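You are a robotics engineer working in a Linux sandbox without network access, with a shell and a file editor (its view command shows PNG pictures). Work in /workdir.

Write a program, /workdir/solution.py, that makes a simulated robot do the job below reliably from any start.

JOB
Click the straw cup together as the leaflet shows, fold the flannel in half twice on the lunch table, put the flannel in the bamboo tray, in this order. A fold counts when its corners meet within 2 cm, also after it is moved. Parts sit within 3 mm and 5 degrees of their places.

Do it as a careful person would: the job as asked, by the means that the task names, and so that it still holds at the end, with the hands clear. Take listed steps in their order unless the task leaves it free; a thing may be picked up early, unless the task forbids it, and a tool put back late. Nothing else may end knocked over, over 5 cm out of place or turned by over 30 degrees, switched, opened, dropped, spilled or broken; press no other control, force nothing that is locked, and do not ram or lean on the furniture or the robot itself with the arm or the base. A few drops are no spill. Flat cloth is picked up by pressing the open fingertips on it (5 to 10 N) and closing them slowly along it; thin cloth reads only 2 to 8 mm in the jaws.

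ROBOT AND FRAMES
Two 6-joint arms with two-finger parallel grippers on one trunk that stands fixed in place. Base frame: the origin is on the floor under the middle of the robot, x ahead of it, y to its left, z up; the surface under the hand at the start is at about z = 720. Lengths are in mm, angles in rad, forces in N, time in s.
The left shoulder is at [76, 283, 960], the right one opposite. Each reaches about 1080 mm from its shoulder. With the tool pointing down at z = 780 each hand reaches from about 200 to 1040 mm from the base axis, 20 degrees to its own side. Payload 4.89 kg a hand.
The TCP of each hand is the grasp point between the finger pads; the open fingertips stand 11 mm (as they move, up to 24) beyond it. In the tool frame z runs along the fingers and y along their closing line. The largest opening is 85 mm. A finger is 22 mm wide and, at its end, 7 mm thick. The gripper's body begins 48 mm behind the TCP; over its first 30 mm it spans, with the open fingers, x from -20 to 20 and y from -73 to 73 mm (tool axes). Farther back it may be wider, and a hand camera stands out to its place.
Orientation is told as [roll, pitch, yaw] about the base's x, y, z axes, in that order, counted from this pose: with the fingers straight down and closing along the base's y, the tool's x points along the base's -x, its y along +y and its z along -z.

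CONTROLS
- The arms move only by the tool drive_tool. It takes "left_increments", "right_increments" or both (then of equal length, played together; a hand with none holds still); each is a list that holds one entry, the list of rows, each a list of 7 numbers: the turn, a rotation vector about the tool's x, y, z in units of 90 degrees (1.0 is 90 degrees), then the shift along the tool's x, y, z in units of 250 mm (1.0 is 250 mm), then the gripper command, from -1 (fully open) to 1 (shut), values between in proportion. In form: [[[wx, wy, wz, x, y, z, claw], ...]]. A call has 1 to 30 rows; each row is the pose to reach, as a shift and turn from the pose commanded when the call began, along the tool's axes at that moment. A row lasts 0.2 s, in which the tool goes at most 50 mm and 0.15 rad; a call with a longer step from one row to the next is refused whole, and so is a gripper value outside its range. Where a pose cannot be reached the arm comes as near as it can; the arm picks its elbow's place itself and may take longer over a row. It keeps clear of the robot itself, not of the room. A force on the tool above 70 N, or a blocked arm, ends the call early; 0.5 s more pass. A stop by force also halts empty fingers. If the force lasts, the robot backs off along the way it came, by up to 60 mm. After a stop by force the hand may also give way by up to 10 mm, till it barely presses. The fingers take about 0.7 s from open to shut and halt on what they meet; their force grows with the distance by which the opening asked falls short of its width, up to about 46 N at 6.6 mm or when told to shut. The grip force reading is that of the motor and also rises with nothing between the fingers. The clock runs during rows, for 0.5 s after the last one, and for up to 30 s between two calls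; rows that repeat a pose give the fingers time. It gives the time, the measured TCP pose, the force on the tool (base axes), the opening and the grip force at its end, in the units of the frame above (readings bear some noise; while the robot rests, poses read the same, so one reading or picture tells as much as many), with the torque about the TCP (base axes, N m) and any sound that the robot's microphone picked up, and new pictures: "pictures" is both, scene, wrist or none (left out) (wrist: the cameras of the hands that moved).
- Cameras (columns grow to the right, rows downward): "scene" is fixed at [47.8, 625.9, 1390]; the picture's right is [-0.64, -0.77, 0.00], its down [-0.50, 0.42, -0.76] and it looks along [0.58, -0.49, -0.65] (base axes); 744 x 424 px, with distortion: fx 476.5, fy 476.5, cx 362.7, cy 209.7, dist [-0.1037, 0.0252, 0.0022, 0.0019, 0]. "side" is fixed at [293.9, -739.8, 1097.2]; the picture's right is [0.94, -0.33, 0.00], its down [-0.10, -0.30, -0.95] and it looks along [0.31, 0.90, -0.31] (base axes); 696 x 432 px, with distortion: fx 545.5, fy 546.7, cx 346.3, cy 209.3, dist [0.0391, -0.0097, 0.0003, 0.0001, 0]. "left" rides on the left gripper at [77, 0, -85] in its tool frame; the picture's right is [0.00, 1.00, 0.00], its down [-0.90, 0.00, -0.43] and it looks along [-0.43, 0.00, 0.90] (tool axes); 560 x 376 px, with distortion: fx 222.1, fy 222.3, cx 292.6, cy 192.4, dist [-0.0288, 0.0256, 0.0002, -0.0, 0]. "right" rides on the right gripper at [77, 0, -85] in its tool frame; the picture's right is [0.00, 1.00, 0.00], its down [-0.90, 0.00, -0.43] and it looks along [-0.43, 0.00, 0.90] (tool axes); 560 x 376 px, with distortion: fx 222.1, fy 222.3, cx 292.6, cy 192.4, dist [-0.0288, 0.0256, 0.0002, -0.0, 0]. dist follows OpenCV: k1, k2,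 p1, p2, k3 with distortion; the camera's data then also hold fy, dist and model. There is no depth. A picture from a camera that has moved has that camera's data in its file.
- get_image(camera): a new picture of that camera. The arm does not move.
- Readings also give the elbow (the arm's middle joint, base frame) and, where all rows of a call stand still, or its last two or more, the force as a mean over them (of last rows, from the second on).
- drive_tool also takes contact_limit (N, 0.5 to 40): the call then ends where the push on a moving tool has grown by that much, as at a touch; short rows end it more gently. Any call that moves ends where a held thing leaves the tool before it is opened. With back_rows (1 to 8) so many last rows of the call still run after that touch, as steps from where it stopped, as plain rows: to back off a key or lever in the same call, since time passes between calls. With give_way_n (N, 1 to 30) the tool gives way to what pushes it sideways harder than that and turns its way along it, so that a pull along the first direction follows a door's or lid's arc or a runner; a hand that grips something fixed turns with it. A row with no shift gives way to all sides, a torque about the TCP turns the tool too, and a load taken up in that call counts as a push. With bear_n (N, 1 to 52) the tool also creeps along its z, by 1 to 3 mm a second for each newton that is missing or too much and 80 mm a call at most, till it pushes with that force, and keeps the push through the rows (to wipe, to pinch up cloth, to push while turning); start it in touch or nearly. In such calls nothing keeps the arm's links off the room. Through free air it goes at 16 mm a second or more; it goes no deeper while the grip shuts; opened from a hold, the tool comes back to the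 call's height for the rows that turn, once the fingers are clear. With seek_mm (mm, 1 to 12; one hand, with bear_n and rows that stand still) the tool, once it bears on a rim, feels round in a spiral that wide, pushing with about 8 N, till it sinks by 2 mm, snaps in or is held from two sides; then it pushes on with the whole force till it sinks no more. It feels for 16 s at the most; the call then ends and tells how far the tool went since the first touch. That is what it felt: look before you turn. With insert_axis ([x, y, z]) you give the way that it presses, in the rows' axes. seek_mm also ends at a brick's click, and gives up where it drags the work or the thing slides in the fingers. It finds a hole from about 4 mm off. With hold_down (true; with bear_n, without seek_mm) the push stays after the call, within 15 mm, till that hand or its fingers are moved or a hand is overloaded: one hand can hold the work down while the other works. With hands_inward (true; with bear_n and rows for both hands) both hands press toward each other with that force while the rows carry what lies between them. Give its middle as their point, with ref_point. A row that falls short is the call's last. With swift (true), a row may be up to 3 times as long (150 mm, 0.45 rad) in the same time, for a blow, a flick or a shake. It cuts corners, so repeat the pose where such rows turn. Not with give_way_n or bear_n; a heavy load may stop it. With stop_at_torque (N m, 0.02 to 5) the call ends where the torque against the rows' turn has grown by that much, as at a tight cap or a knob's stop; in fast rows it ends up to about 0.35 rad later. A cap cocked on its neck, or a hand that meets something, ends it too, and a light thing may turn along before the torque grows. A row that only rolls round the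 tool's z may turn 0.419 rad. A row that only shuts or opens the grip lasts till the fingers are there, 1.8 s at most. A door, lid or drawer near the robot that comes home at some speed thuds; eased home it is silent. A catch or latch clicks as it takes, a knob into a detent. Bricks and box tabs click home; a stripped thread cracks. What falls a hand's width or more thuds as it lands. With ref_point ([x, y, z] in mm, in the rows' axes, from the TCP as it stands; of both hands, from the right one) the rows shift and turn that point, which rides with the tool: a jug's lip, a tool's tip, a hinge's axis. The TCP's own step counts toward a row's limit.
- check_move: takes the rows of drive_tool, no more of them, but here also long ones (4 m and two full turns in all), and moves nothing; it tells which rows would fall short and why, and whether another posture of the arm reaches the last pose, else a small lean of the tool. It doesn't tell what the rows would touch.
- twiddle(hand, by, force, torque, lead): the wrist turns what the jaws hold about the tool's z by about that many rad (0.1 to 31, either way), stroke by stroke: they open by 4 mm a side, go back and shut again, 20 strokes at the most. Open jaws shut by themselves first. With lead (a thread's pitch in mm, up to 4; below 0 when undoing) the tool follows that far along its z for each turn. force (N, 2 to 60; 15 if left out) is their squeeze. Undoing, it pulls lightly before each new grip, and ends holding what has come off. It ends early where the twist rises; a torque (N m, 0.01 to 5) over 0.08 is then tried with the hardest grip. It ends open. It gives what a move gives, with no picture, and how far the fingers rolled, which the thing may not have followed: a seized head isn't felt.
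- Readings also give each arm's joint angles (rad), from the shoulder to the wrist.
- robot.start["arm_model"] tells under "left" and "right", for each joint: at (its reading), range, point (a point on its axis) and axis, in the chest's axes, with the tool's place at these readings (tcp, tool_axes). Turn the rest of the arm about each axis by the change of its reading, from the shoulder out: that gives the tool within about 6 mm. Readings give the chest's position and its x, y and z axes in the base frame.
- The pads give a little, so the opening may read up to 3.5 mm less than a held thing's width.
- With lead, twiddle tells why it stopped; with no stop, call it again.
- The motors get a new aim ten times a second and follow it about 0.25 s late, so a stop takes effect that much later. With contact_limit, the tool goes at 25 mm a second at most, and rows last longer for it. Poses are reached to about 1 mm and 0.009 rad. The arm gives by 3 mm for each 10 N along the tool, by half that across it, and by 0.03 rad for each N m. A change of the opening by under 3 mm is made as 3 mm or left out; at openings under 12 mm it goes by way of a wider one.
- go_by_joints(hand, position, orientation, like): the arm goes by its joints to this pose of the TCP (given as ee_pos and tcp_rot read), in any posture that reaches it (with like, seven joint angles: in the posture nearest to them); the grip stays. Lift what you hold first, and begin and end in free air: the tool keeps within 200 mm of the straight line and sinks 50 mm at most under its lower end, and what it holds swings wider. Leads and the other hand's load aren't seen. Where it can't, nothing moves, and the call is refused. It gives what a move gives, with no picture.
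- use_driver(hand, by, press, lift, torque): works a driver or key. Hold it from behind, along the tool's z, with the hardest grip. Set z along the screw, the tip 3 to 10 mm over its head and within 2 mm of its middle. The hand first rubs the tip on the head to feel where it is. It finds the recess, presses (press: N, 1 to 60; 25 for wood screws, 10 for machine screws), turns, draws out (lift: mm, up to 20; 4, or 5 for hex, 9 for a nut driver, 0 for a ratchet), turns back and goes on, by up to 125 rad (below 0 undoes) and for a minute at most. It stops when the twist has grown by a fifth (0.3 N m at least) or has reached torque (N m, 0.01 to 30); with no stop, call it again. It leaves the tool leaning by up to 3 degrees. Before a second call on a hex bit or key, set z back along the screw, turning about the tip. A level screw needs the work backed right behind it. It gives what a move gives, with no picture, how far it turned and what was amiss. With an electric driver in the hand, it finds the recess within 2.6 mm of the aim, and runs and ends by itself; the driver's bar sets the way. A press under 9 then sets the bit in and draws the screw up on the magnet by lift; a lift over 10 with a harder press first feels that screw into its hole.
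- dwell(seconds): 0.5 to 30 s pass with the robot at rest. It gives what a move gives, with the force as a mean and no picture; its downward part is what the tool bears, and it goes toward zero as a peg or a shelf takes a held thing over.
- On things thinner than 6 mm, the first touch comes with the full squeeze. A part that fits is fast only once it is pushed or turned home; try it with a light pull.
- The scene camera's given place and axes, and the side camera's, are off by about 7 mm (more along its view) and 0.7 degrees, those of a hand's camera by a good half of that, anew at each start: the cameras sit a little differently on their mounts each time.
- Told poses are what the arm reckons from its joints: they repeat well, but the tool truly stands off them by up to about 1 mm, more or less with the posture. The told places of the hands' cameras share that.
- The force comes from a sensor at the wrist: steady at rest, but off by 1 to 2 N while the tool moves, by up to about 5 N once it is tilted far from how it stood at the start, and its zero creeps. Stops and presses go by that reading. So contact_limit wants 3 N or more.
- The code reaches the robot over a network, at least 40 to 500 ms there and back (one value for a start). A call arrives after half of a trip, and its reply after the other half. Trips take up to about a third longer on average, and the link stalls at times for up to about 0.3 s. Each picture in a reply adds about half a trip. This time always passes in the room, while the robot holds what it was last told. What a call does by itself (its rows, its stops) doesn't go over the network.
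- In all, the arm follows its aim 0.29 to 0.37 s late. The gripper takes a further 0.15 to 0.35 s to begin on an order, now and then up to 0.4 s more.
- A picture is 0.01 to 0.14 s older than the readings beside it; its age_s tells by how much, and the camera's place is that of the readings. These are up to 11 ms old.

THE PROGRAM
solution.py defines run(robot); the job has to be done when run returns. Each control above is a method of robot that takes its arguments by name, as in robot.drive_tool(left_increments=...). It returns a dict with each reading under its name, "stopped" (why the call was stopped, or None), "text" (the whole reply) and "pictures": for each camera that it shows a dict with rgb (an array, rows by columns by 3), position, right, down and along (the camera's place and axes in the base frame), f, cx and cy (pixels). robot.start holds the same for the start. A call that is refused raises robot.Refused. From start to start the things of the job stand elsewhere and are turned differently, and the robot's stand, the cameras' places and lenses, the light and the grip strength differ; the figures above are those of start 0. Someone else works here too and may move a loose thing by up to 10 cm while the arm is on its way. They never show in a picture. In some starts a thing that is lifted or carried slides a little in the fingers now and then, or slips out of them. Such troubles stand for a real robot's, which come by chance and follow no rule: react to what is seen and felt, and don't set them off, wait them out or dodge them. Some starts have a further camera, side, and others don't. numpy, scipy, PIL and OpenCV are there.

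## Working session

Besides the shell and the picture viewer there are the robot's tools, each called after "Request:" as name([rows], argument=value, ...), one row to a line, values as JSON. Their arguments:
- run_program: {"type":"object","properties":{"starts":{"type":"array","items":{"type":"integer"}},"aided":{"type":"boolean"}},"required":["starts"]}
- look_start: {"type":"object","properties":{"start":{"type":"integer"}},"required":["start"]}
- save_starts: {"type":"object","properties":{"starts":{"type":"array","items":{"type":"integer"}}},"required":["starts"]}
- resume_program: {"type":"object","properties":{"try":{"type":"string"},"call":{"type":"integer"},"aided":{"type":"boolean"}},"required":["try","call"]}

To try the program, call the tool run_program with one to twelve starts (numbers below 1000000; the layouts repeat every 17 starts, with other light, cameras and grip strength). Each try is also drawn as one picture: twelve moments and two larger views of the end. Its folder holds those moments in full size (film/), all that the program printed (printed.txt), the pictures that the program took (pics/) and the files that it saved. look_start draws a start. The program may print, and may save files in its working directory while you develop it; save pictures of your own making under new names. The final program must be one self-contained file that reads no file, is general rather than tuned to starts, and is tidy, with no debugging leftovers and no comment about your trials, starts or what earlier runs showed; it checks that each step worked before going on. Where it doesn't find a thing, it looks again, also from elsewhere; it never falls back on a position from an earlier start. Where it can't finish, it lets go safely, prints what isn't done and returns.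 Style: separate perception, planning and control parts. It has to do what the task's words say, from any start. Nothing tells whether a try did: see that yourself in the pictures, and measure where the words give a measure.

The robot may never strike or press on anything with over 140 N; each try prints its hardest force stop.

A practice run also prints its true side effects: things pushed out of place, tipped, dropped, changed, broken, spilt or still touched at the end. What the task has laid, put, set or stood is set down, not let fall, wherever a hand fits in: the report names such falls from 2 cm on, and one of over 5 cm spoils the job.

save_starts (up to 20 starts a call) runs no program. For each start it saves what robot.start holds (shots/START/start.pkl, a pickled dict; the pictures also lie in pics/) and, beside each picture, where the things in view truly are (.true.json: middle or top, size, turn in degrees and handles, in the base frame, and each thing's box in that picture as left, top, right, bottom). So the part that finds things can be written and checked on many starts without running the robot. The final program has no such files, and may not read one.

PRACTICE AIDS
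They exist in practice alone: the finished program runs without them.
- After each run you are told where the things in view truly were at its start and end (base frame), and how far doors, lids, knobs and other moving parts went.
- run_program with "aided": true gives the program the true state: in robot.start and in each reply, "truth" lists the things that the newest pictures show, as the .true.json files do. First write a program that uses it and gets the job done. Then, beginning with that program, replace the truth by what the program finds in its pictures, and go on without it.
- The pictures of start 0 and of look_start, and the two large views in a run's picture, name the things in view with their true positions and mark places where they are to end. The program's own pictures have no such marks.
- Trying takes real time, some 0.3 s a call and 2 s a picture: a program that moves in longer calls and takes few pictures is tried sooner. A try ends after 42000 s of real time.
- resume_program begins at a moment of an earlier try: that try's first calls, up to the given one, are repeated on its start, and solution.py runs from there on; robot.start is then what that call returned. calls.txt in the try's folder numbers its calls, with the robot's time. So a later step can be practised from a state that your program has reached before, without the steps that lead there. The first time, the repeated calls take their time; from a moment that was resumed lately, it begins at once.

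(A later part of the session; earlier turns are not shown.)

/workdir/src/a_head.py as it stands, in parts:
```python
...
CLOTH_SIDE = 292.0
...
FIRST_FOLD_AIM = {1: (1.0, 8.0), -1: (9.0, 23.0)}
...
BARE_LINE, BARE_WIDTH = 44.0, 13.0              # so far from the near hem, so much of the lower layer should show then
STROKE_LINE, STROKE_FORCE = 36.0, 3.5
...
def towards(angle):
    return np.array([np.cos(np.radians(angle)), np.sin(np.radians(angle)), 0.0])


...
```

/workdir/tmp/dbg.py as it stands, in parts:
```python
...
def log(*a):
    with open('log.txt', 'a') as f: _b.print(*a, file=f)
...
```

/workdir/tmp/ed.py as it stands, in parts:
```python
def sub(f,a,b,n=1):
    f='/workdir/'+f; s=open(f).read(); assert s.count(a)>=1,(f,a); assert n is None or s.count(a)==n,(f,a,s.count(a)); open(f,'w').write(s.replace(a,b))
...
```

View /workdir/tmp/a.png

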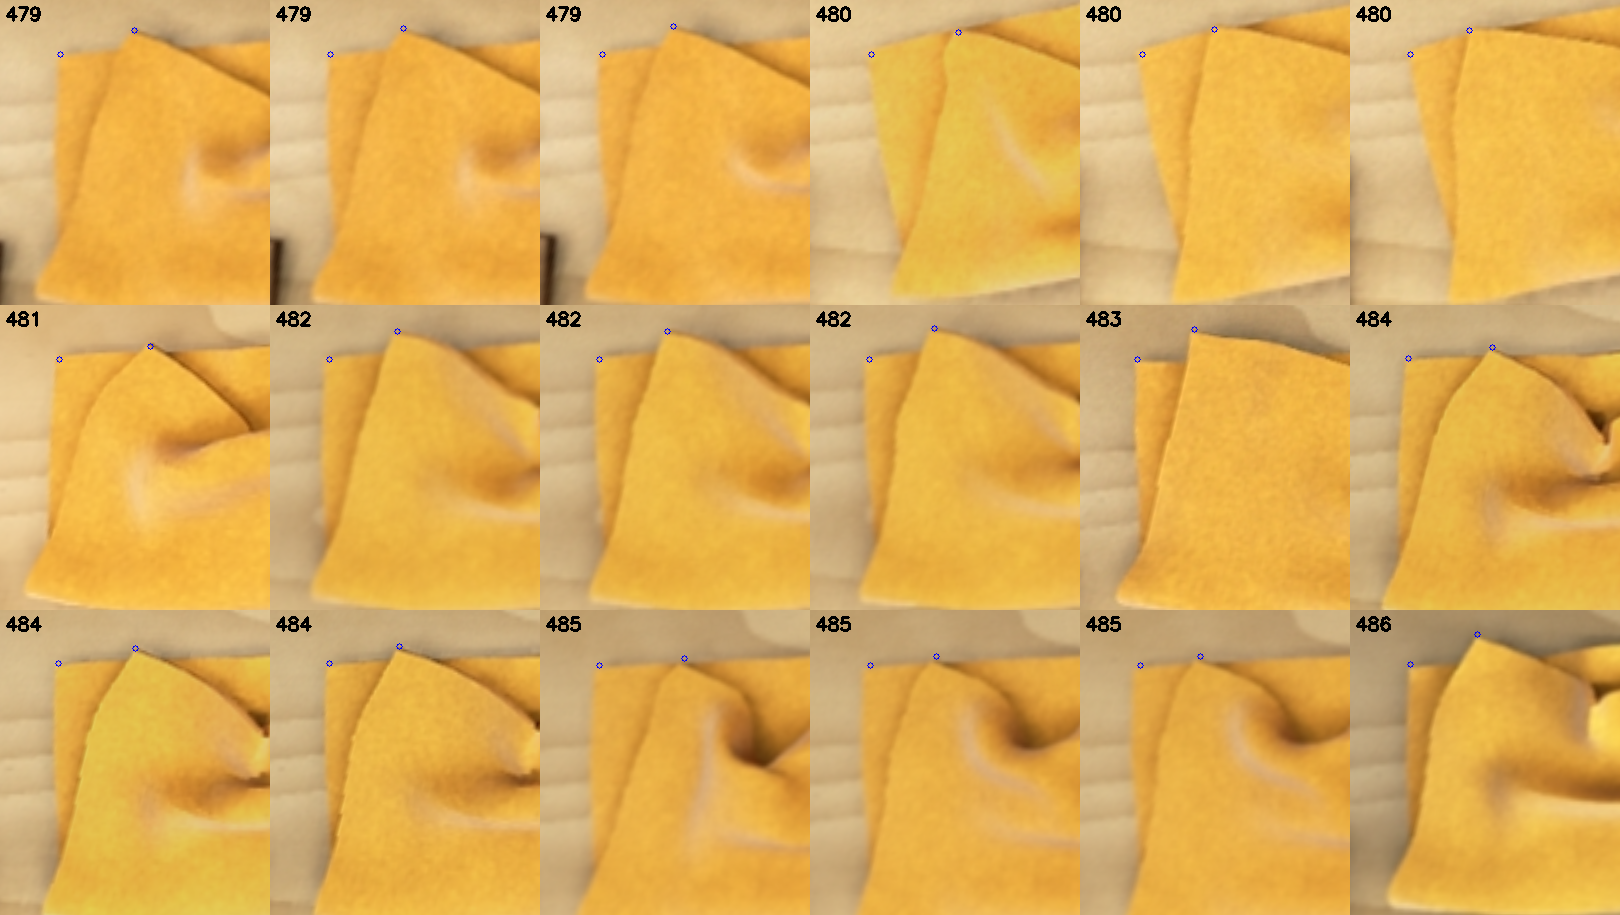

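```bash
cd /workdir; cat src/i_flannel.py; cat tmp/var.py
```

```text
# ---------------------------------------------------------------------------
# The job: the flannel
# ---------------------------------------------------------------------------

class FlannelJob:
    """Both hands spread the flannel and fold it once; the left one folds it again and takes it to the tray."""

    def __init__(self, rig, scene):
        self.rig, self.scene, self.left, self.right = rig, scene, rig.left, rig.right
        self.sides = {rig.left: 1, rig.right: -1}
        self.patch = None           # the flannel as last seen
        self.view = None            # and the picture of it
        self.laid = False           # once it has been, its near hem is the one that hung free
        self.floor = {}             # the table's level as each hand's outer finger last felt it
        self.facing = None          # heading from its middle to where its four corners meet, while that is known

    def spot(self, ahead, aside=0.0, z=0.0):
        """A place counted from the table's edge and the middle of the free strip."""
        return np.array([self.scene.edge + ahead, self.scene.cloth_line + aside, z])

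    def park(self, arm):
        side = self.sides[arm]
        place = self.spot(200, 308, 250) if arm is self.left else self.spot(170, -452, 260)
        if side * (arm.aim.place[1] - place[1]) < -30 or arm.aim.place[2] < TRAVEL_LEVEL:
            arm.go(*arm.over_to(Way(place, pointing_down(0), WIDE_OPEN)))

    def look_down(self, arm, place, height):
        self.park(self.right if arm is self.left else self.left)
        return arm.look(*arm.over_to(camera_on(place, height, arm.base), 150))

    def observe(self, arm, near, level=3.0, height=420.0):
        """Find the whole flannel, from above; level is how high its outline lies."""
        for shift in (0, 0, 0, 200 * Y, -400 * Y):
            self.view = self.look_down(arm, near + shift, height)
            patch = find_flannel(self.view, self.scene.edge, level)
            if patch and patch.whole:
                self.patch = patch
                return patch
            near, height = patch.centre if patch else near + shift, min(height + 35, 470)
        raise Trouble('the flannel is not to be seen as a whole')

    def feel_heights(self, arm, pinch):
        """Touch down with one fingertip after the other; gives the heights of the inner and the outer one."""
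        def touch(inner, outer):
            start = replace(pinch, lean=30).pose(inner, outer, pinch.opening)
            arm.go(start._replace(opening=pinch.opening), step=10)
            if not arm.touch(start.place - 35 * Z, 3.5, step=3):
                raise Trouble('the fingers met nothing where the flannel should be')
            return np.array([inner, outer]) + arm.tcp[2] - start.place[2]

        inner, _ = touch(pinch.thickness + 14, 22)
        _, outer = touch(inner + 14, min(inner - pinch.thickness, 5) + 6)
        return inner, outer

    def find_footing(self, arm, pinch, steps):
        """Feel the heights; where the outer finger lands on the board or on the cloth, step off it."""
        inner, outer = self.feel_heights(arm, pinch)
        for _ in range(steps):
            if outer > self.floor.get(arm, .7) + 1.1:
                arm.shift(15 * Z)
                if self.scene.inset(pinch.spot + (pinch.opening + 7) * pinch.outward)[0] > -15:
                    pinch.opening -= 6
                else:
                    pinch.spot = pinch.spot + 7 * pinch.outward
                inner, outer = self.feel_heights(arm, pinch)
        if outer > (2.5 if steps else BOARD_THICKNESS + 3):
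            raise Trouble('the outer finger does not get down to the table')
        if steps:
            self.floor[arm] = outer
        return inner, outer

    def pinch(self, pinches, force=10.0, steps=2):
        """Set the open fingers on the cloth and close them along it; gives the height of the cloth's top."""
        drive = self.rig.drive
        drive({arm: arm.over_to(p.pose(p.thickness + 30, 38, p.opening)._replace(opening=p.opening), 130)
               for arm, p in pinches.items()})
        heights = {arm: self.find_footing(arm, p, steps) for arm, p in pinches.items()}
        drive({arm: pinches[arm].closing(inner - GIVE * force - .7, outer - GIVE * force)
               for arm, (inner, outer) in heights.items()}, hold=1, lenient=True)
        drive({arm: [Way(arm.aim.place + 15 * Z)] for arm in pinches}, step=10)
        self.check_hold(*pinches)
        return max(inner for inner, _ in heights.values())

    @staticmethod
    def hold(*arms):
        return min(arm.gap for arm in arms) > .6

    def check_hold(self, *arms):
        if not self.hold(*arms):
            raise Trouble('the flannel is not between the fingers')

    def slide(self, arm, start, goal, spin=0.0):
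        """Push the cloth over the table under the open fingertips."""
        arm.go(*arm.over_to(Way(at(start, 75), pointing_down(70), WIDE_OPEN)))
        if not arm.touch(at(start, 8), 4):
            raise Trouble('the fingers met nothing where the flannel should be')
        z = arm.tcp[2] - 1.5
        arm.go(Way(at(start, z)), Way(at(goal, z), pointing_down(70 + spin)), Way(at(goal, z + 4)), step=20)
        arm.shift(50 * Z)

    def corners_to_lift(self):
        """Two neighbouring corners, the right one first, after bringing them within reach of both hands."""
        tray = self.find_tray() if self.laid else None
        self.observe(self.left, self.patch.centre if self.patch else self.spot(250, 128))
        goal = self.spot(180, -27)
        for remaining in (3, 2, 1, 0):
            pairs = self.patch.corner_pairs(-X if self.laid else X)
            if not pairs:
                raise Trouble('the flannel shows no two corners')
            right, left = sorted(pairs[0], key=lambda tip: tip.place[1])
            askew = heading(left.place - right.place) - 90
            crowding = max(0, FINGER_ROOM - beyond_rim(left.place, tray)) if tray else 0
            if not remaining or abs(askew) < 50 and distance(self.patch.centre, goal) < 90 and not crowding:
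                return right, left
            if abs(askew) < 50 and crowding:
                self.slide(self.left, self.patch.centre, self.patch.centre - (crowding + 12) * Y)
            else:
                self.slide(self.left, self.patch.centre, goal, np.clip(-askew, -45, 45))
            self.observe(self.left, goal + 25 * X, height=380)

    def lay_out(self):
        """Lift the flannel by two corners, let it hang out and draw it flat onto the table."""
        drive = self.rig.drive
        tips = self.corners_to_lift()
        self.park(self.left)
        for arm in (self.right, self.left):
            self.pinch({arm: corner_pinch(tips, self.patch.centre, self.sides[arm], arm.base)}, 9, steps=0)
        drive({arm: [Way(at(arm.aim.place, 160), pointing_down(arm.yaw)),
                     Way(self.spot(155, side * 95, 350), pointing_down(-70 * side))]
               for arm, side in self.sides.items()}, step=35)
        drive({arm: [Way(self.spot(155, side * 165, 350))] for arm, side in self.sides.items()},
              step=3, contact_limit=3)
        self.check_hold(*self.sides)
        drive({arm: laying_ways(self.scene, arm.tcp[1] - 3 * side, side) for arm, side in self.sides.items()}, step=28)
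        drive({arm: smoothing_ways(arm.aim, side) for arm, side in self.sides.items()}, step=20)
        self.laid = True

    def lies_neatly(self, folds):
        """Look whether the flannel lies as it should after so many folds."""
        ahead, aside, level, height = ((225, -12, 3, 420), (95, 110, 5, 330), (105, 105, 12, 300))[folds]
        return self.observe(self.right, self.spot(ahead, aside), level, height).is_neat(folds)

    def keep_to_the_strip(self):
        """Draw a flat flannel that has come to lie near the board or the tray back to the middle."""
        astray = self.scene.cloth_line - self.patch.centre[1]
        if abs(astray) > ASTRAY:
            start = self.patch.centre + np.sign(astray) * .4 * CLOTH_SIDE * Y
            self.slide(self.right, start, start + astray * Y)
            if not self.lies_neatly(0):
                raise Trouble('the flannel does not lie flat')

    def turn_over(self, folds):
        """Carry out the hands' parts in a fold."""
        self.pinch({arm: fold.pinch for arm, fold in folds.items()}, 11)
        self.rig.drive({arm: fold.over() for arm, fold in folds.items()}, step=20)
        if not self.hold(*folds):
            self.rig.drive({arm: fold.back() for arm, fold in folds.items()}, step=20)
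        self.check_hold(*folds)
        self.rig.drive({arm: fold.out() for arm, fold in folds.items()}, step=20)

    def fold_once(self):
        """Carry the far hem over onto the near one."""
        self.keep_to_the_strip()
        self.turn_over({arm: first_fold(self.patch.corner_tips(), side) for arm, side in self.sides.items()})

    def stroke_out(self, bare):
        """The left hand holds the strip down while the right one draws the upper layer toward its right end."""
        hold, start, end = stroke_places(self.patch, bare)
        for arm, place in ((self.right, start), (self.left, hold)):
            arm.go(*arm.over_to(Way(at(place, 70), pointing_down(-70 * self.sides[arm]), 0), 130))
        for arm, place, force in ((self.left, hold, 8), (self.right, start, STROKE_FORCE)):
            if not arm.touch(at(place, 15), force):
                raise Trouble('the fingers met nothing where the flannel should be')
        self.right.shift(end - start, step=3, hold=1)
        self.rig.drive({arm: [Way(arm.aim.place + 60 * Z), Way(opening=WIDE_OPEN)] for arm in self.sides}, step=20)

    def fold_again(self):
        """Carry the strip's right end over onto its left end, once the upper layer reaches far enough there."""
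        for remaining in (2, 1, 0):
            bare = bare_width(self.view, self.patch)
            if not remaining or bare < BARE_WIDTH + 5:
                break
            self.stroke_out(bare)
            if not self.lies_neatly(1):
                raise Trouble('the first fold has come apart')
        self.park(self.right)
        self.turn_over({self.left: second_fold(self.patch, bare)})

    def fold(self):
        """Lay out, fold and fold again; a look after each step tells whether to go on, repeat it or begin anew."""
        steps, done = (self.lay_out, self.fold_once, self.fold_again), 0
        for _ in range(9):
            with suppress(Trouble):
                persist(self.rig, steps[done], 1)
            done = next((count for count in (done + 1, done) if count and self.lies_neatly(count - 1)), 0)
            if done == len(steps):
                self.facing = 135.0
                return
        raise Trouble('it does not come to lie neatly')

    def find_tray(self):
        near = self.spot(235, 338, TRAY_RIM)
        for shift, height in ((0, 400), (-60 * X, 440), (80 * Y + 60 * X, 440)):
            view = self.look_down(self.left, near + shift, height)
            tray = find_rectangle([view], (TRAY_SIDE,) * 2, near, 180)
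            if tray:
                return tray
        raise Trouble('the tray is nowhere to be seen')

    def look_at_packet(self, arm, near, spin=0.0):
        """Find the packet; where it juts out over the table's edge, its outline from before fills in the rest."""
        known, seen = self.patch, self.observe(arm, near, 12, 300)
        on_table = seen.border[:, 0] > self.scene.edge + BRINK + 3
        if seen.is_neat(2) and not on_table.all():
            self.patch = known.moved_onto(seen.border[on_table], spin)
        return self.patch

    def bring_to_edge(self):
        """Push the packet till the corner where the flannel's four corners meet juts out over the table's edge."""
        arm, edge = self.right, self.scene.edge
        self.park(self.left)
        for _ in range(3):
            if self.patch.border[:, 0].min() < edge - OVERHANG + 8:
                return
            ways, spin = push_to_edge(self.patch, self.facing, edge, self.floor.get(arm, 0) + 2.5)
            arm.go(*arm.over_to(ways[0]._replace(place=ways[0].place + 40 * Z), 130))
            arm.go(*ways, step=8)
            arm.shift(60 * Z)
            self.facing = 180.0
            if not self.look_at_packet(arm, at((edge + 60, self.patch.centre[1] - 30), 0), spin).is_neat(2):
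                raise Trouble('the flannel has come apart')
        raise Trouble("the flannel does not come to the table's edge")

    def carry_to_tray(self):
        """Take the packet by all four corners, so that they cannot shift, and lay it in the tray; gives the tray."""
        arm = self.left
        self.bring_to_edge()
        tray = self.find_tray()
        plans = (jutting_corner_pinch(self.patch, lean) for lean in CARRYING_LEANS)
        pinch, approach, closing = next((plan for plan in plans if arm.can_reach(*plan[1])), (None,) * 3)
        if not pinch:
            raise Trouble('the left hand does not reach the flannel')
        arm.go(*arm.over_to(approach[0], 130))
        arm.go(*approach[1:], step=10)
        arm.go(*closing, step=6, hold=1)
        self.check_hold(arm)
        ways, there = carry_ways(pinch, self.patch.centre, tray)
        self.facing = None
        arm.go(*ways, step=20)
        self.check_hold(arm)
        arm.go(*there.opening_up(RELEASE, TRAY_FLOOR + 6), step=20)
        return self.find_tray()

    def recover_packet(self):
        """After a failed carry: a packet that has fallen or come apart is folded anew, unless it is on the tray."""
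        tray, packet = self.find_tray(), self.look_at_packet(self.left, self.patch.centre)
        if beyond_rim(packet.centre, tray) < 0:
            raise Trouble('the flannel has fallen onto the tray')
        if self.facing is None or not packet.is_neat(2):
            self.fold()

    def put_in_tray(self):
        tray = persist(self.rig, self.carry_to_tray, 3, self.recover_packet)
        packet = self.observe(self.left, tray.centre, 12, 300)
        if beyond_rim(packet.border, tray) > 15:
            raise Trouble('the flannel does not lie within the rim')
        if not packet.is_neat(2):
            raise Trouble('the flannel has come apart on the way')




_CAP = 600
_PEEK = set()
def _variant(k):
    global FIRST_FOLD_AIM, STROKE_FORCE
    FIRST_FOLD_AIM = {1: (1.0, 8.0), -1: ((9.0, 42.0), (18., 36.))[k // 2 % 2]}
    STROKE_FORCE = (3.5, 6)[k % 2]
    log('VAR', k, FIRST_FOLD_AIM, STROKE_FORCE)
```

```bash
cd /workdir; cat src/f_clothplan.py; cat src/a_head.py
```

```text
# ---------------------------------------------------------------------------
# Planning: the flannel
# ---------------------------------------------------------------------------

def fingertips_at(place, axes, gap, side=None):
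    """The pose that puts the middle of the fingertips, or the pad of the finger on one side, at a place."""
    if side is not None:
        place = place - axes[:, 1] * np.sign(axes[:, 1] @ side) * gap / 2
    return Way(place - axes[:, 2] * finger_reach(gap), axes)


@dataclass
class Pinch:
    """Open fingers for the cloth: the inner one pins it at a spot, the outer one turns its edge up."""
    spot: np.ndarray
    outward: np.ndarray
    yaw: float
    opening: float
    thickness: float    # by how much the inner finger is likely to stand higher
    lean: float = 30.0  # the most that the wrist leans

    def turned(self, angle):
        return replace(self, outward=turn(Z, angle) @ self.outward, yaw=self.yaw + angle)

    def leaning(self, place, lean, gap):
        """The hand with the inner fingertip at a place and the wrist leaned outward."""
        return fingertips_at(place, leaned(pointing_down(self.yaw), self.outward, lean), gap, -self.outward)

    def pose(self, inner, outer, gap):
        """The hand with its fingertips at these heights, as far as a moderate lean allows."""
        lean = np.degrees(np.arcsin(np.clip((inner - outer) / (gap + 7), -1, 1))).clip(-self.lean, self.lean)
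        return self.leaning(at(self.spot, inner), lean, gap)

    def closing(self, inner, outer):
        """Rows that shut the fingers with their tips kept at these heights.

        They go slowly, so that the inner one stays on its spot however much they lag behind the arm.
        """
        steps = int(self.opening / 3.2)
        asked = np.repeat(np.linspace(self.opening, 0, steps + 1), 2)
        asked[-4:] = 0      # a last short step would be left out
        actual = self.opening * (1 - (np.arange(len(asked)) - 1.5) / (2 * steps))
        return [self.pose(inner, outer, gap)._replace(opening=order)
                for order, gap in zip(asked, actual.clip(min(self.thickness, 11), self.opening))]

    def opening_up(self, inner, outer):
        """Rows that open the fingers with their tips kept at these heights, and lift them."""
        asked = np.r_[np.linspace(self.thickness + 4, self.opening, 12), self.opening, self.opening]
        return ([self.pose(inner, outer, actual)._replace(opening=order)
                 for order, actual in zip(asked, np.r_[self.thickness, asked])]
                + [self.pose(inner + 60, outer + 60, self.opening)])


def corner_pinch(tips, centre, side, base):
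    """Along the diagonal of the right (side -1) or left (1) one of two corners.

    Of the two ways to hold the hand, it takes the one that leaves the corner untwisted when the cloth is laid.
    """
    tip = tips[side > 0]
    inward = unit(tip.inward + unit(centre - tip.place))
    hem_is_far = np.cross(tips[1].place - tips[0].place, centre - tips[0].place)[2] > 0
    yaw = heading(inward) + 90 * side * (1 if hem_is_far else -1)
    if abs(wrap(yaw - heading(tip.place - base))) > 155:
        yaw += 180
    return Pinch(tip.place + CORNER_FLAP * inward, -inward, yaw, CORNER_FLAP + 22, thickness=5)


def laying_ways(scene, y, side):
    """One hand's way to lower the hanging cloth past the table's edge and draw it flat onto the top.

    side is 1 for the left hand and -1 for the right one.
    """
    course = ((-20, 330, 90, 0), (-20, 210, 90, 0), (75, 180, 80, 0), (190, 100, 65, 0),
              (268, 65, 50, 0), (320, 58, 45, 0), (308, 34, 45, 8))
    return [Way(np.array([scene.edge + ahead, y - side * slack, z]), pointing_down(-side * yaw))
            for ahead, z, yaw, slack in course]


def smoothing_ways(held, side):
    """From the end of the laying: the fingers open, and the inner one strokes the corner out flat."""
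    outward = towards(45 * side)
    return ([Way(held.place + (8 + i) * outward, None, 24) for i in range(3)]
            + [Way(held.place + away * outward + up * Z) for away, up in ((20, -2.5), (55, -2.5), (60, 90))])


class Fold:
    """One hand's part in a fold that brings a place on the cloth's edge to a goal.

    The fingers take a flap there, at a slant to the fold's direction. At the goal the rear finger pins the
    cloth while the front one lets the flap drop; then the rear one brushes over it.
    """

    def __init__(self, start, goal, flap, slant, thickness, wanted_yaw, arch):
        outward, self.onward = towards(heading(start - goal) + slant), towards(heading(goal - start) - slant)
        self.pinch = Pinch(start - flap * outward, outward, nearest_yaw(outward, wanted_yaw), flap + 12, thickness, 7)
        self.end = at(goal - flap * self.onward, 3 + 1.5 * thickness)
        self.flap, self.spin, self.arch = flap, -2 * slant, arch

    def over(self):
        """The arch to just above the goal."""
        pinch, ways = self.pinch, []
        for t, offset in zip(np.linspace(0, 1, 9)[1:], self.arch):
            place = at(pinch.spot + (self.end - pinch.spot) * (1 - np.cos(np.pi * t)) / 2, self.end[2]) + offset
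            lean = (1 - t) * pinch.lean - t * PINNING_LEAN
            ways.append(pinch.turned(self.spin * t).leaning(place, lean, pinch.thickness))
        return ways

    def back(self):
        """The arch the other way, to where it began."""
        return self.over()[-2::-1] + [self.pinch.pose(15, 15, self.pinch.thickness)]

    def out(self):
        """Pin, open slowly, brush and rise."""
        gap, wide = self.pinch.thickness, self.flap + 12
        hand, pin = replace(self.pinch.turned(self.spin), outward=self.onward), self.end - gap * self.onward
        asked = np.r_[0, 0, 0, np.arange(gap + 3.5, wide, 3.5), wide, wide]
        lift = np.r_[6, 2, np.zeros(len(asked) - 2)]
        rows = [hand.leaning(pin + z * Z, PINNING_LEAN, max(actual, gap))._replace(opening=order)
                for order, actual, z in zip(asked, np.r_[0, asked], lift)]
        return rows + [hand.leaning(pin + away * self.flap * self.onward + up * Z, PINNING_LEAN, wide)
                       for away, up in ((0, 11 + 1.2 * gap), (.9, 13 + 1.2 * gap), (.9, 90))]


def aimed(corners, place, aim):
    """A place shifted by an aim: toward the robot and to the left, along the cloth's sides."""
    leftward = unit(corners[0] - corners[1])
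    return place + aim[0] * np.cross(Z, leftward) + aim[1] * leftward


def first_fold(corners, side):
    """For the left (side 1) or the right (-1) hand: the far hem goes onto the near one."""
    near, far = (corners[0], corners[3]) if side > 0 else (corners[1], corners[2])
    arch = np.outer(FIRST_ARCH, Z) - side * np.outer(BOW[side], Y)
    return Fold(far, aimed(corners, near, FIRST_FOLD_AIM[side]), FIRST_FLAP, side * 45, 4, -70 * side, arch)


def stroke_places(strip, bare):
    """Where to hold the strip, and from where to where to stroke its upper layer if too much lies bare beside it."""
    edge = strip.corner_tips()[1] + STROKE_LINE * towards(strip.heading)
    return [edge + away * towards(strip.heading + 90) for away in (.87 * CLOTH_SIDE, bare + 22, BARE_WIDTH + 22)]


def second_fold(strip, bare):
    """The strip's right end goes onto its left end; less far where the inner layer is likely to stick out."""
    corners = [strip.outermost(towards(strip.heading + side * 135), 6) for side in (1, -1)]
    left, right = (aimed(corners, corner, (-SECOND_HOLD, 0)) for corner in corners)
    aim = np.add(SECOND_FOLD_AIM, (0, min(.85 * (bare - BARE_WIDTH), 4)))
    return Fold(right, aimed(corners, left, aim), SECOND_FLAP, 0, 8, 0, np.outer(SECOND_ARCH, Z))


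def open_corner(packet, facing):
    """Tip and outward direction of the packet's corner that faces about this way."""
    outward = towards(facing + wrap(packet.heading + 45 - facing, 90))
    return packet.outermost(outward, 16), outward


def push_to_edge(packet, facing, edge, z):
    """The open fingers push the packet's creased side along an arc, till its corner juts out over the table's edge."""
    tip, outward = open_corner(packet, facing)
    onward, spin = turn(Z, 45) @ outward, wrap(180 - heading(outward))
    behind = packet.centre - (((packet.centre - packet.border) @ onward).max() + 7) * onward
    travel = edge - OVERHANG + distance(tip, packet.centre) - packet.centre[0]
    turns = [turn(Z, spin * t) for t in np.linspace(0, 1, 9)]
    course = np.cumsum([0 * X] + [(a + b) @ onward for a, b in zip(turns, turns[1:])], 0)
    axes = pointing_down(nearest_yaw(np.cross(Z, onward), 0))
    hands = [(behind - 14 * onward, axes)] + [(packet.centre + shift * travel / course[-1, 0]
                                               + spun @ (behind - packet.centre), spun @ axes)
                                              for shift, spun in zip(course, turns)]
    hands.append((hands[-1][0] - 12 * turns[-1] @ onward, hands[-1][1]))
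    return [fingertips_at(at(place, z), axes, WIDE_OPEN)._replace(opening=WIDE_OPEN) for place, axes in hands], spin


def jutting_corner_pinch(packet, lean):
    """The leaning hand gets one finger under the packet's corner and turns it up, then the other one comes down.

    Gives the pinch, the ways to under the corner and the rows from there.
    """
    tip, outward = open_corner(packet, 180)
    yaw, slope = nearest_yaw(outward, 80), np.radians(lean)
    axes = leaned(pointing_down(yaw), outward, lean)

    def lower_finger(inward, z, gap=WIDE_OPEN):
        return fingertips_at(at(tip - inward * outward, z), axes, gap, outward)._replace(opening=gap)

    depth = min(WIDE_OPEN * np.sin(slope) - PACKET_TOP + 3, 26)
    under = depth * np.tan(slope) + 1
    asked = np.r_[np.linspace(WIDE_OPEN, 36, 9), np.linspace(32, 0, 9).repeat(2)]
    rows = [lower_finger(under + 2, 4)] + [lower_finger(under + 12, PACKET_TOP - 4, max(gap, 7))._replace(opening=order)
                                           for order, gap in zip(asked, np.r_[WIDE_OPEN, asked])]
    pinch = Pinch(tip - (under + 18) * outward, outward, yaw, 54, 7, lean)
    return pinch, [lower_finger(-15, 55), lower_finger(-15, -12), lower_finger(under, -depth)], rows


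def beyond_rim(points, tray):
    """How far the outermost of these points lies outside the tray."""
    return np.abs((points - tray.centre) @ turn(Z, tray.heading))[..., :2].max() - TRAY_SIDE / 2


def carry_ways(pinch, packet_centre, tray):
    """The ways that lift the packet by its corner and lay it in the tray, far end first; and the pinch there."""
    def holding(hand, place):
        return hand.leaning(place, hand.lean, hand.thickness)

    spin = 80 + wrap(tray.heading + 45 - 80, 90) - heading(pinch.outward) % 360
    there = pinch.turned(spin)
    there.spot = at(tray.centre, 0) + turn(Z, spin) @ (pinch.spot - packet_centre) - 6 * there.outward
    first = at(pinch.spot - 110 * pinch.outward, CARRYING_HEIGHT)
    last = at(there.spot - 151 * there.outward, CARRYING_HEIGHT)
    return ([holding(pinch, at(pinch.spot - 15 * pinch.outward, PACKET_TOP + 25))]
            + [holding(pinch.turned(spin * t), first + t * (last - first)) for t in np.linspace(0, 1, 9)]
            + [holding(there, at(there.spot, RELEASE))]), there


"""Assemble the straw cup, fold the flannel twice and put it in the bamboo tray.

Lengths are in mm and angles in degrees. x and y are those of the robot's base;
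z is the height above the table top.
"""
import re
from collections import namedtuple
from contextlib import suppress
from dataclasses import dataclass, replace
from functools import partial
from itertools import combinations, product

import cv2
import numpy as np
from scipy.ndimage import map_coordinates
from scipy.optimize import least_squares, minimize
from scipy.spatial.transform import Rotation

# ---------------------------------------------------------------------------
# What is known of the robot and the things
# ---------------------------------------------------------------------------

TABLE_HEIGHT = 720.0
WIDE_OPEN = 85.0
CAMERA_PLACE = np.array([77.0, 0.0, -85.0])     # in the tool frame
SHOULDER_LEVEL, WRIST_LENGTH, WRIST_REACH = 240.0, 242.0, 897.0
GIVE = .3                                       # mm for each N along the tool
TRAVEL_LEVEL = 215.0

BOARD_SIDES, BOARD_THICKNESS = (165.0, 230.0), 8.0
HANDLE_MIDDLE, HANDLE_TOP = 55.0, 72.0
HANDLE_LOOP = ((38, 20), (48, 22), (58, 28), (65, 38), (66, 50), (63, 62), (56, 68), (48, 64), (42, 54), (38, 44))
STAND_TOP = 45.0
CLICK_FORCE, SEATING_FORCE, SIDEWAYS_FORCE = 52.0, 22.0, 14.0

TRAY_SIDE, TRAY_RIM, TRAY_FLOOR = 204.0, 18.0, 5.0
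CLOTH_SIDE = 292.0
BRINK = 8.0                                     # of the table, left out because the floor may look like the flannel
ROUNDING = 6.0                                  # by which the outline seen falls short of a corner
CORNER_FLAP, FIRST_FLAP, SECOND_FLAP = 52.0, 34.0, 52.0     # cloth taken between the fingers
# Where a fold sets its corner down, toward the robot and to the left of the corner below. The right one of the
# first fold stays short, because the second fold takes that layer round the inner, shorter way.
FIRST_FOLD_AIM = {1: (1.0, 8.0), -1: (9.0, 23.0)}
SECOND_FOLD_AIM = (-8.0, 17.0)
BARE_LINE, BARE_WIDTH = 44.0, 13.0              # so far from the near hem, so much of the lower layer should show then
STROKE_LINE, STROKE_FORCE = 36.0, 3.5
# A fold's arch in eight steps: the heights above its end, and how far each hand of the first one bows inward.
FIRST_ARCH = (37, 55, 65, 60, 42, 24, 15, 12)
SECOND_ARCH = (39, 55, 66, 69, 64, 51, 33, 12)
BOW = {1: (2, 4, 7, 9, 10, 7, 3, 0), -1: (7, 18, 31, 43, 45, 34, 13, 0)}
SECOND_HOLD = 30.0                              # how far from the near hem the second fold takes hold
PINNING_LEAN = -12.0
CARRYING_LEANS = (38.0, 32.0, 27.0, 22.0)       # the more the better, as far as the arm reaches
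OVERHANG = 30.0                                 # of the packet's corner, so that a finger gets under it
RELEASE = 27.0                                  # height at which the fingers let the packet's corner go
PACKET_TOP = 22.0                               # under a light touch
FINGER_ROOM = 42.0                              # that a pinch needs between a corner and the tray
ASTRAY = 23.0                                   # how far off the middle of the free strip the flat cloth may lie
CARRYING_HEIGHT = 205.0                         # at which the hanging packet clears the tray's rim

X, Y, Z = np.eye(3)


@dataclass(frozen=True)
class Kind:
    """A round part of the cup."""
    name: str
    section: tuple      # closed outline (radius, height), outer wall first
    creases: tuple      # corners of the section that show as edges from above
    colours: tuple      # ranges: least and most hue, least and most saturation
    seat: float         # height of its foot in the finished cup
    entry: float        # height of its foot where it starts to engage
    grip_at: float      # height of the fingertips above its foot
    grip_width: float
    opening: float      # jaws before the grip
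    lead: float         # how far past its entry it has surely found its way in
    hidden: float = 0   # height below which something else usually covers it
    clicks: bool = False
    contrast: tuple = None      # for a pale part: the mix of red, green and blue in which it stands out
    coloured: float = 0         # height below which its upright wall takes on the table's colour

    @property
    def height(self):
        return max(h for _, h in self.section)

    @property
    def radius(self):
        return max(r for r, _ in self.section)


HOLDER = Kind('holder', ((0, 0), (34, 0), (34, 46), (30.5, 46), (30.5, 8), (0, 8)), (2, 3),
              ((150, 186, .2, 1),), seat=0, entry=0, grip_at=44, grip_width=6, opening=44, lead=0, hidden=14)
LINER = Kind('liner', ((0, 0), (30, 0), (30, 90), (27.5, 90), (27.5, 3), (0, 3)), (2, 3),
             ((0, 360, 0, .27),), seat=8, entry=46, grip_at=66, grip_width=60, opening=82, lead=7, hidden=56,
             contrast=(0, 0, 1), coloured=89)
BAND = Kind('band', ((30.5, 0), (33.5, 0), (33.5, 14), (30.5, 14)), (),
            ((250, 320, .16, 1),), seat=46, entry=98, grip_at=3, grip_width=67, opening=85, lead=7)
LID = Kind('lid', ((4.5, 0), (33, 0), (33, 14), (11, 14), (11, 28), (4.5, 28)), (5,),
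           ((45, 66, .45, 1), (41, 66, .6, 1), (38, 66, .78, 1)),
           seat=89, entry=98, grip_at=15.5, grip_width=22, opening=48, lead=3.15, clicks=True)
STRAW = Kind('straw', ((0, 0), (4, 0), (4, 100), (8, 100), (8, 114), (4, 114), (4, 124), (0, 124)), (),
             ((186, 225, .2, 1),), seat=17, entry=117, grip_at=101, grip_width=16, opening=38, lead=21, hidden=42,
             contrast=(-1, 0, 1), coloured=100)
MOUTHPIECE = Kind('mouthpiece', ((0, 0), (7.4, 0), (7.4, 16), (4.5, 30), (0, 30)), (),
                  ((322, 368, .2, 1),),
                  seat=131, entry=141, grip_at=2.5, grip_width=15, opening=38, lead=3.5, clicks=True)
COVER = Kind('cover', ((0, 0), (14.5, 0), (14.5, 65), (12, 68), (0, 68)), (),
             ((68, 125, .25, 1),), seat=101, entry=117, grip_at=40, grip_width=29, opening=52, lead=5.6, clicks=True)
PARTS = (LINER, BAND, LID, STRAW, MOUTHPIECE, COVER)    # in the leaflet's order


class Trouble(Exception):
    """A step cannot be finished."""


# ---------------------------------------------------------------------------
# Geometry
# ---------------------------------------------------------------------------

def unit(v):
    v = np.asarray(v, float)
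    return v / np.maximum(np.linalg.norm(v, axis=-1, keepdims=True), 1e-9)


def distance(a, b):
    """Distance as seen from above."""
    return float(np.hypot(a[0] - b[0], a[1] - b[1]))


def at(point, z):
    return np.array([point[0], point[1], z], float)


def heading(v):
    return float(np.degrees(np.arctan2(v[1], v[0])))


def towards(angle):
    return np.array([np.cos(np.radians(angle)), np.sin(np.radians(angle)), 0.0])


def wrap(angle, period=360):
    return (angle + period / 2) % period - period / 2


def turn(axis, angle):
    return Rotation.from_rotvec(unit(axis) * np.radians(angle)).as_matrix()


def angle_between(a, b):
    return float(np.degrees(np.arccos(np.clip(unit(a) @ unit(b), -1, 1))))


def frame_on(axis):
    """Axes (as columns) whose third is the given one."""
    first = unit(np.cross(Y if abs(axis[1]) < .9 else X, axis))
    return np.column_stack([first, np.cross(axis, first), axis])


def pointing_down(yaw):
    """Tool axes with the fingers down; the camera is on the side of -towards(yaw)."""
    return turn(Z, yaw) @ np.diag([-1.0, 1.0, -1.0])


def leaned(axes, side, angle):
    """The tool axes with the wrist leaned toward a side."""
    return turn(np.cross(Z, side), angle) @ axes


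def finger_reach(gap):
    """How far the fingertips stand beyond the TCP at this opening."""
    return 24 - 57.15 * (1 - np.sqrt(1 - (gap / 114.3 - .103) ** 2))


def hand_boxes(gap):
    """Boxes (low corner, high corner) in the tool frame that cover camera, body, knuckles and fingers."""
    half, tip = gap / 2, finger_reach(gap)
    boxes = [((35, -28, -125), (105, 28, -72)),
             ((-40, -64, -170), (40, 64, -78)),
             ((-20, -half - 31, -78), (20, half + 31, -48))]
    for low, high, width, start, end in ((0, 9, 11, tip - 22, tip), (0, 15, 12, tip - 40, tip - 22),
                                         (0, 31, 20, -48, tip - 40)):
        boxes += [((-width, half + low, start), (width, half + high, end)),
                  ((-width, -half - high, start), (width, -half - low, end))]
    return np.array(boxes, float)


def box_corners(boxes):
    return boxes[:, :1] + np.array(list(product((0, 1), repeat=3))) * (boxes[:, 1:] - boxes[:, :1])


@dataclass(frozen=True)
class Body:
    """A part at a place: the middle of its foot and the direction of its axis."""
    kind: Kind
    foot: np.ndarray
    axis: np.ndarray

    def point(self, height):
        return self.foot + self.axis * height

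    @property
    def middle(self):
        return self.point(self.kind.height / 2)

    @property
    def tilt(self):
        return angle_between(self.axis, Z)

    @property
    def lying(self):
        return self.tilt > 40

    @property
    def way_in(self):
        """The direction in which the hand comes down on it."""
        return -Z if self.lying else -self.axis

    @property
    def lowest_seen(self):
        """Its height from which on nothing is likely to cover it."""
        return 0 if self.lying else self.kind.hidden

    def surface(self, spacing=5.0, lowest=0.0):
        """Points spread over its walls."""
        rings, section = [], np.array(self.kind.section, float)
        for a, b in zip(section, np.roll(section, -1, 0)):
            count = int(np.ceil(np.linalg.norm(b - a) / spacing))
            for r, h in a + np.outer((np.arange(count) + .5) / count, b - a):
                if h >= lowest:
                    t = np.linspace(0, 2 * np.pi, max(6, int(2 * np.pi * r / spacing)), endpoint=False)
                    rings.append(np.column_stack([r * np.cos(t), r * np.sin(t), np.full(len(t), h)]))
        return self.foot + np.vstack(rings) @ frame_on(self.axis).T

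    def coloured_surface(self, spacing, lowest):
        return self.surface(spacing, lowest if self.lying else max(lowest, self.kind.coloured))

    def carried(self, origin, axes):
        """The body, given in a frame, in the coordinates that the frame is given in."""
        return Body(self.kind, origin + axes @ self.foot, axes @ self.axis)

    def seen_from(self, origin, axes):
        return Body(self.kind, (self.foot - origin) @ axes, self.axis @ axes)
```

```bash
cd /workdir; cp -r src src_062; cd tmp; cat > e50.py <<'EOF'
from ed import sub
sub('src/a_head.py', """STROKE_LINE, STROKE_FORCE = 36.0, 3.5
""", """STROKE_LINE, STROKE_FORCE = 36.0, 3.5           # how far from the near hem, and how hard, a short layer is stroked out
STROKE_LOSS = 5.0                               # by which it follows the fingers less far
""")
sub('src/f_clothplan.py', """    return [edge + away * towards(strip.heading + 90) for away in (.87 * CLOTH_SIDE, bare + 22, BARE_WIDTH + 22)]
""", """    return [edge + away * towards(strip.heading + 90)
            for away in (.87 * CLOTH_SIDE, bare + 22, BARE_WIDTH + 22 - STROKE_LOSS)]
""")
EOF
python3 e50.py; cd ..; cat > tmp/var.py <<'EOF'
_CAP = 600
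_PEEK = set()
def _variant(k):
    log('VAR', k, FIRST_FOLD_AIM, STROKE_FORCE)
EOF
awk 'length>120{print FILENAME": "FNR}' src/*.py; python3 tmp/build.py dbg nocup var; cat tmp/strk.py | head -60
```

```text
2292 lines
import sys,glob,re,numpy as np
np.set_printoptions(precision=0,suppress=True,linewidth=200)
for d in sorted(sum((glob.glob(f'/workdir/runs/{p}_start*') for p in sys.argv[1:]),[])):
    L=open(d+'/log.txt').read().split('\n'); st=None; out=[]; idx=None; S={}
    for i,l in enumerate(L):
        if l.startswith('VAR'): out.append(l[l.find('-1'):])
        if l.startswith('>> lies_neatly'): st=int(l.split()[-1])
        if l.startswith('>> put_in_tray'): st=3
        if l.startswith('<< bare'): out.append('w'+l.split()[-1][:-1])
        if l.startswith('>> stroke'): out.append('\n      STROKE F '+' '.join(re.search(r'F(\[.*?\])',x)[1] for x in L[i+3:i+6] if ' r n' in x))
        if l.startswith('!!') or 'neatly  False' in l: out.append(l)
        if l.startswith('   CLOTH seen') and st is not None:
            C=np.array(eval(re.search(r'\[\[.*?\]\]',l)[0]),float); c=np.array(eval(re.search(r' c (\[.*?\])',l)[1]))
            if st==0: idx=[int(np.argmax((C-C.mean(0))@k)) for k in ([-1,1,0],[1,1,0],[1,-1,0],[-1,-1,0])]; C0=C[idx]
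            elif st==1:
                A=C[idx]; u=(A[0]-A[3])[:2]; u/=np.linalg.norm(u); M=np.array([[-u[1],u[0]],u]).T
                out.append(f'FL{(A[1]-A[0])[:2]@M} FR{(A[2]-A[3])[:2]@M} NRmoved{(A[3]-C0[3])[:2]}'); C0=A
            else:
                B=C[idx]; n=B[:,:2].mean(0)-c; a=np.arctan2(n[1],n[0])-np.radians(135)
                D=(B[1:,:2]-B[0,:2])@np.array([[np.cos(a),-np.sin(a)],[np.sin(a),np.cos(a)]])*[-1,1]
                S[st]=f'{D.ravel()} {max(np.hypot(*(p-q)[:2]) for p in B for q in B):.0f}'
        if l.startswith('<< lies_neatly'): st=None
    print(d[-3:],*out,'\n      =>',*S.values())
```

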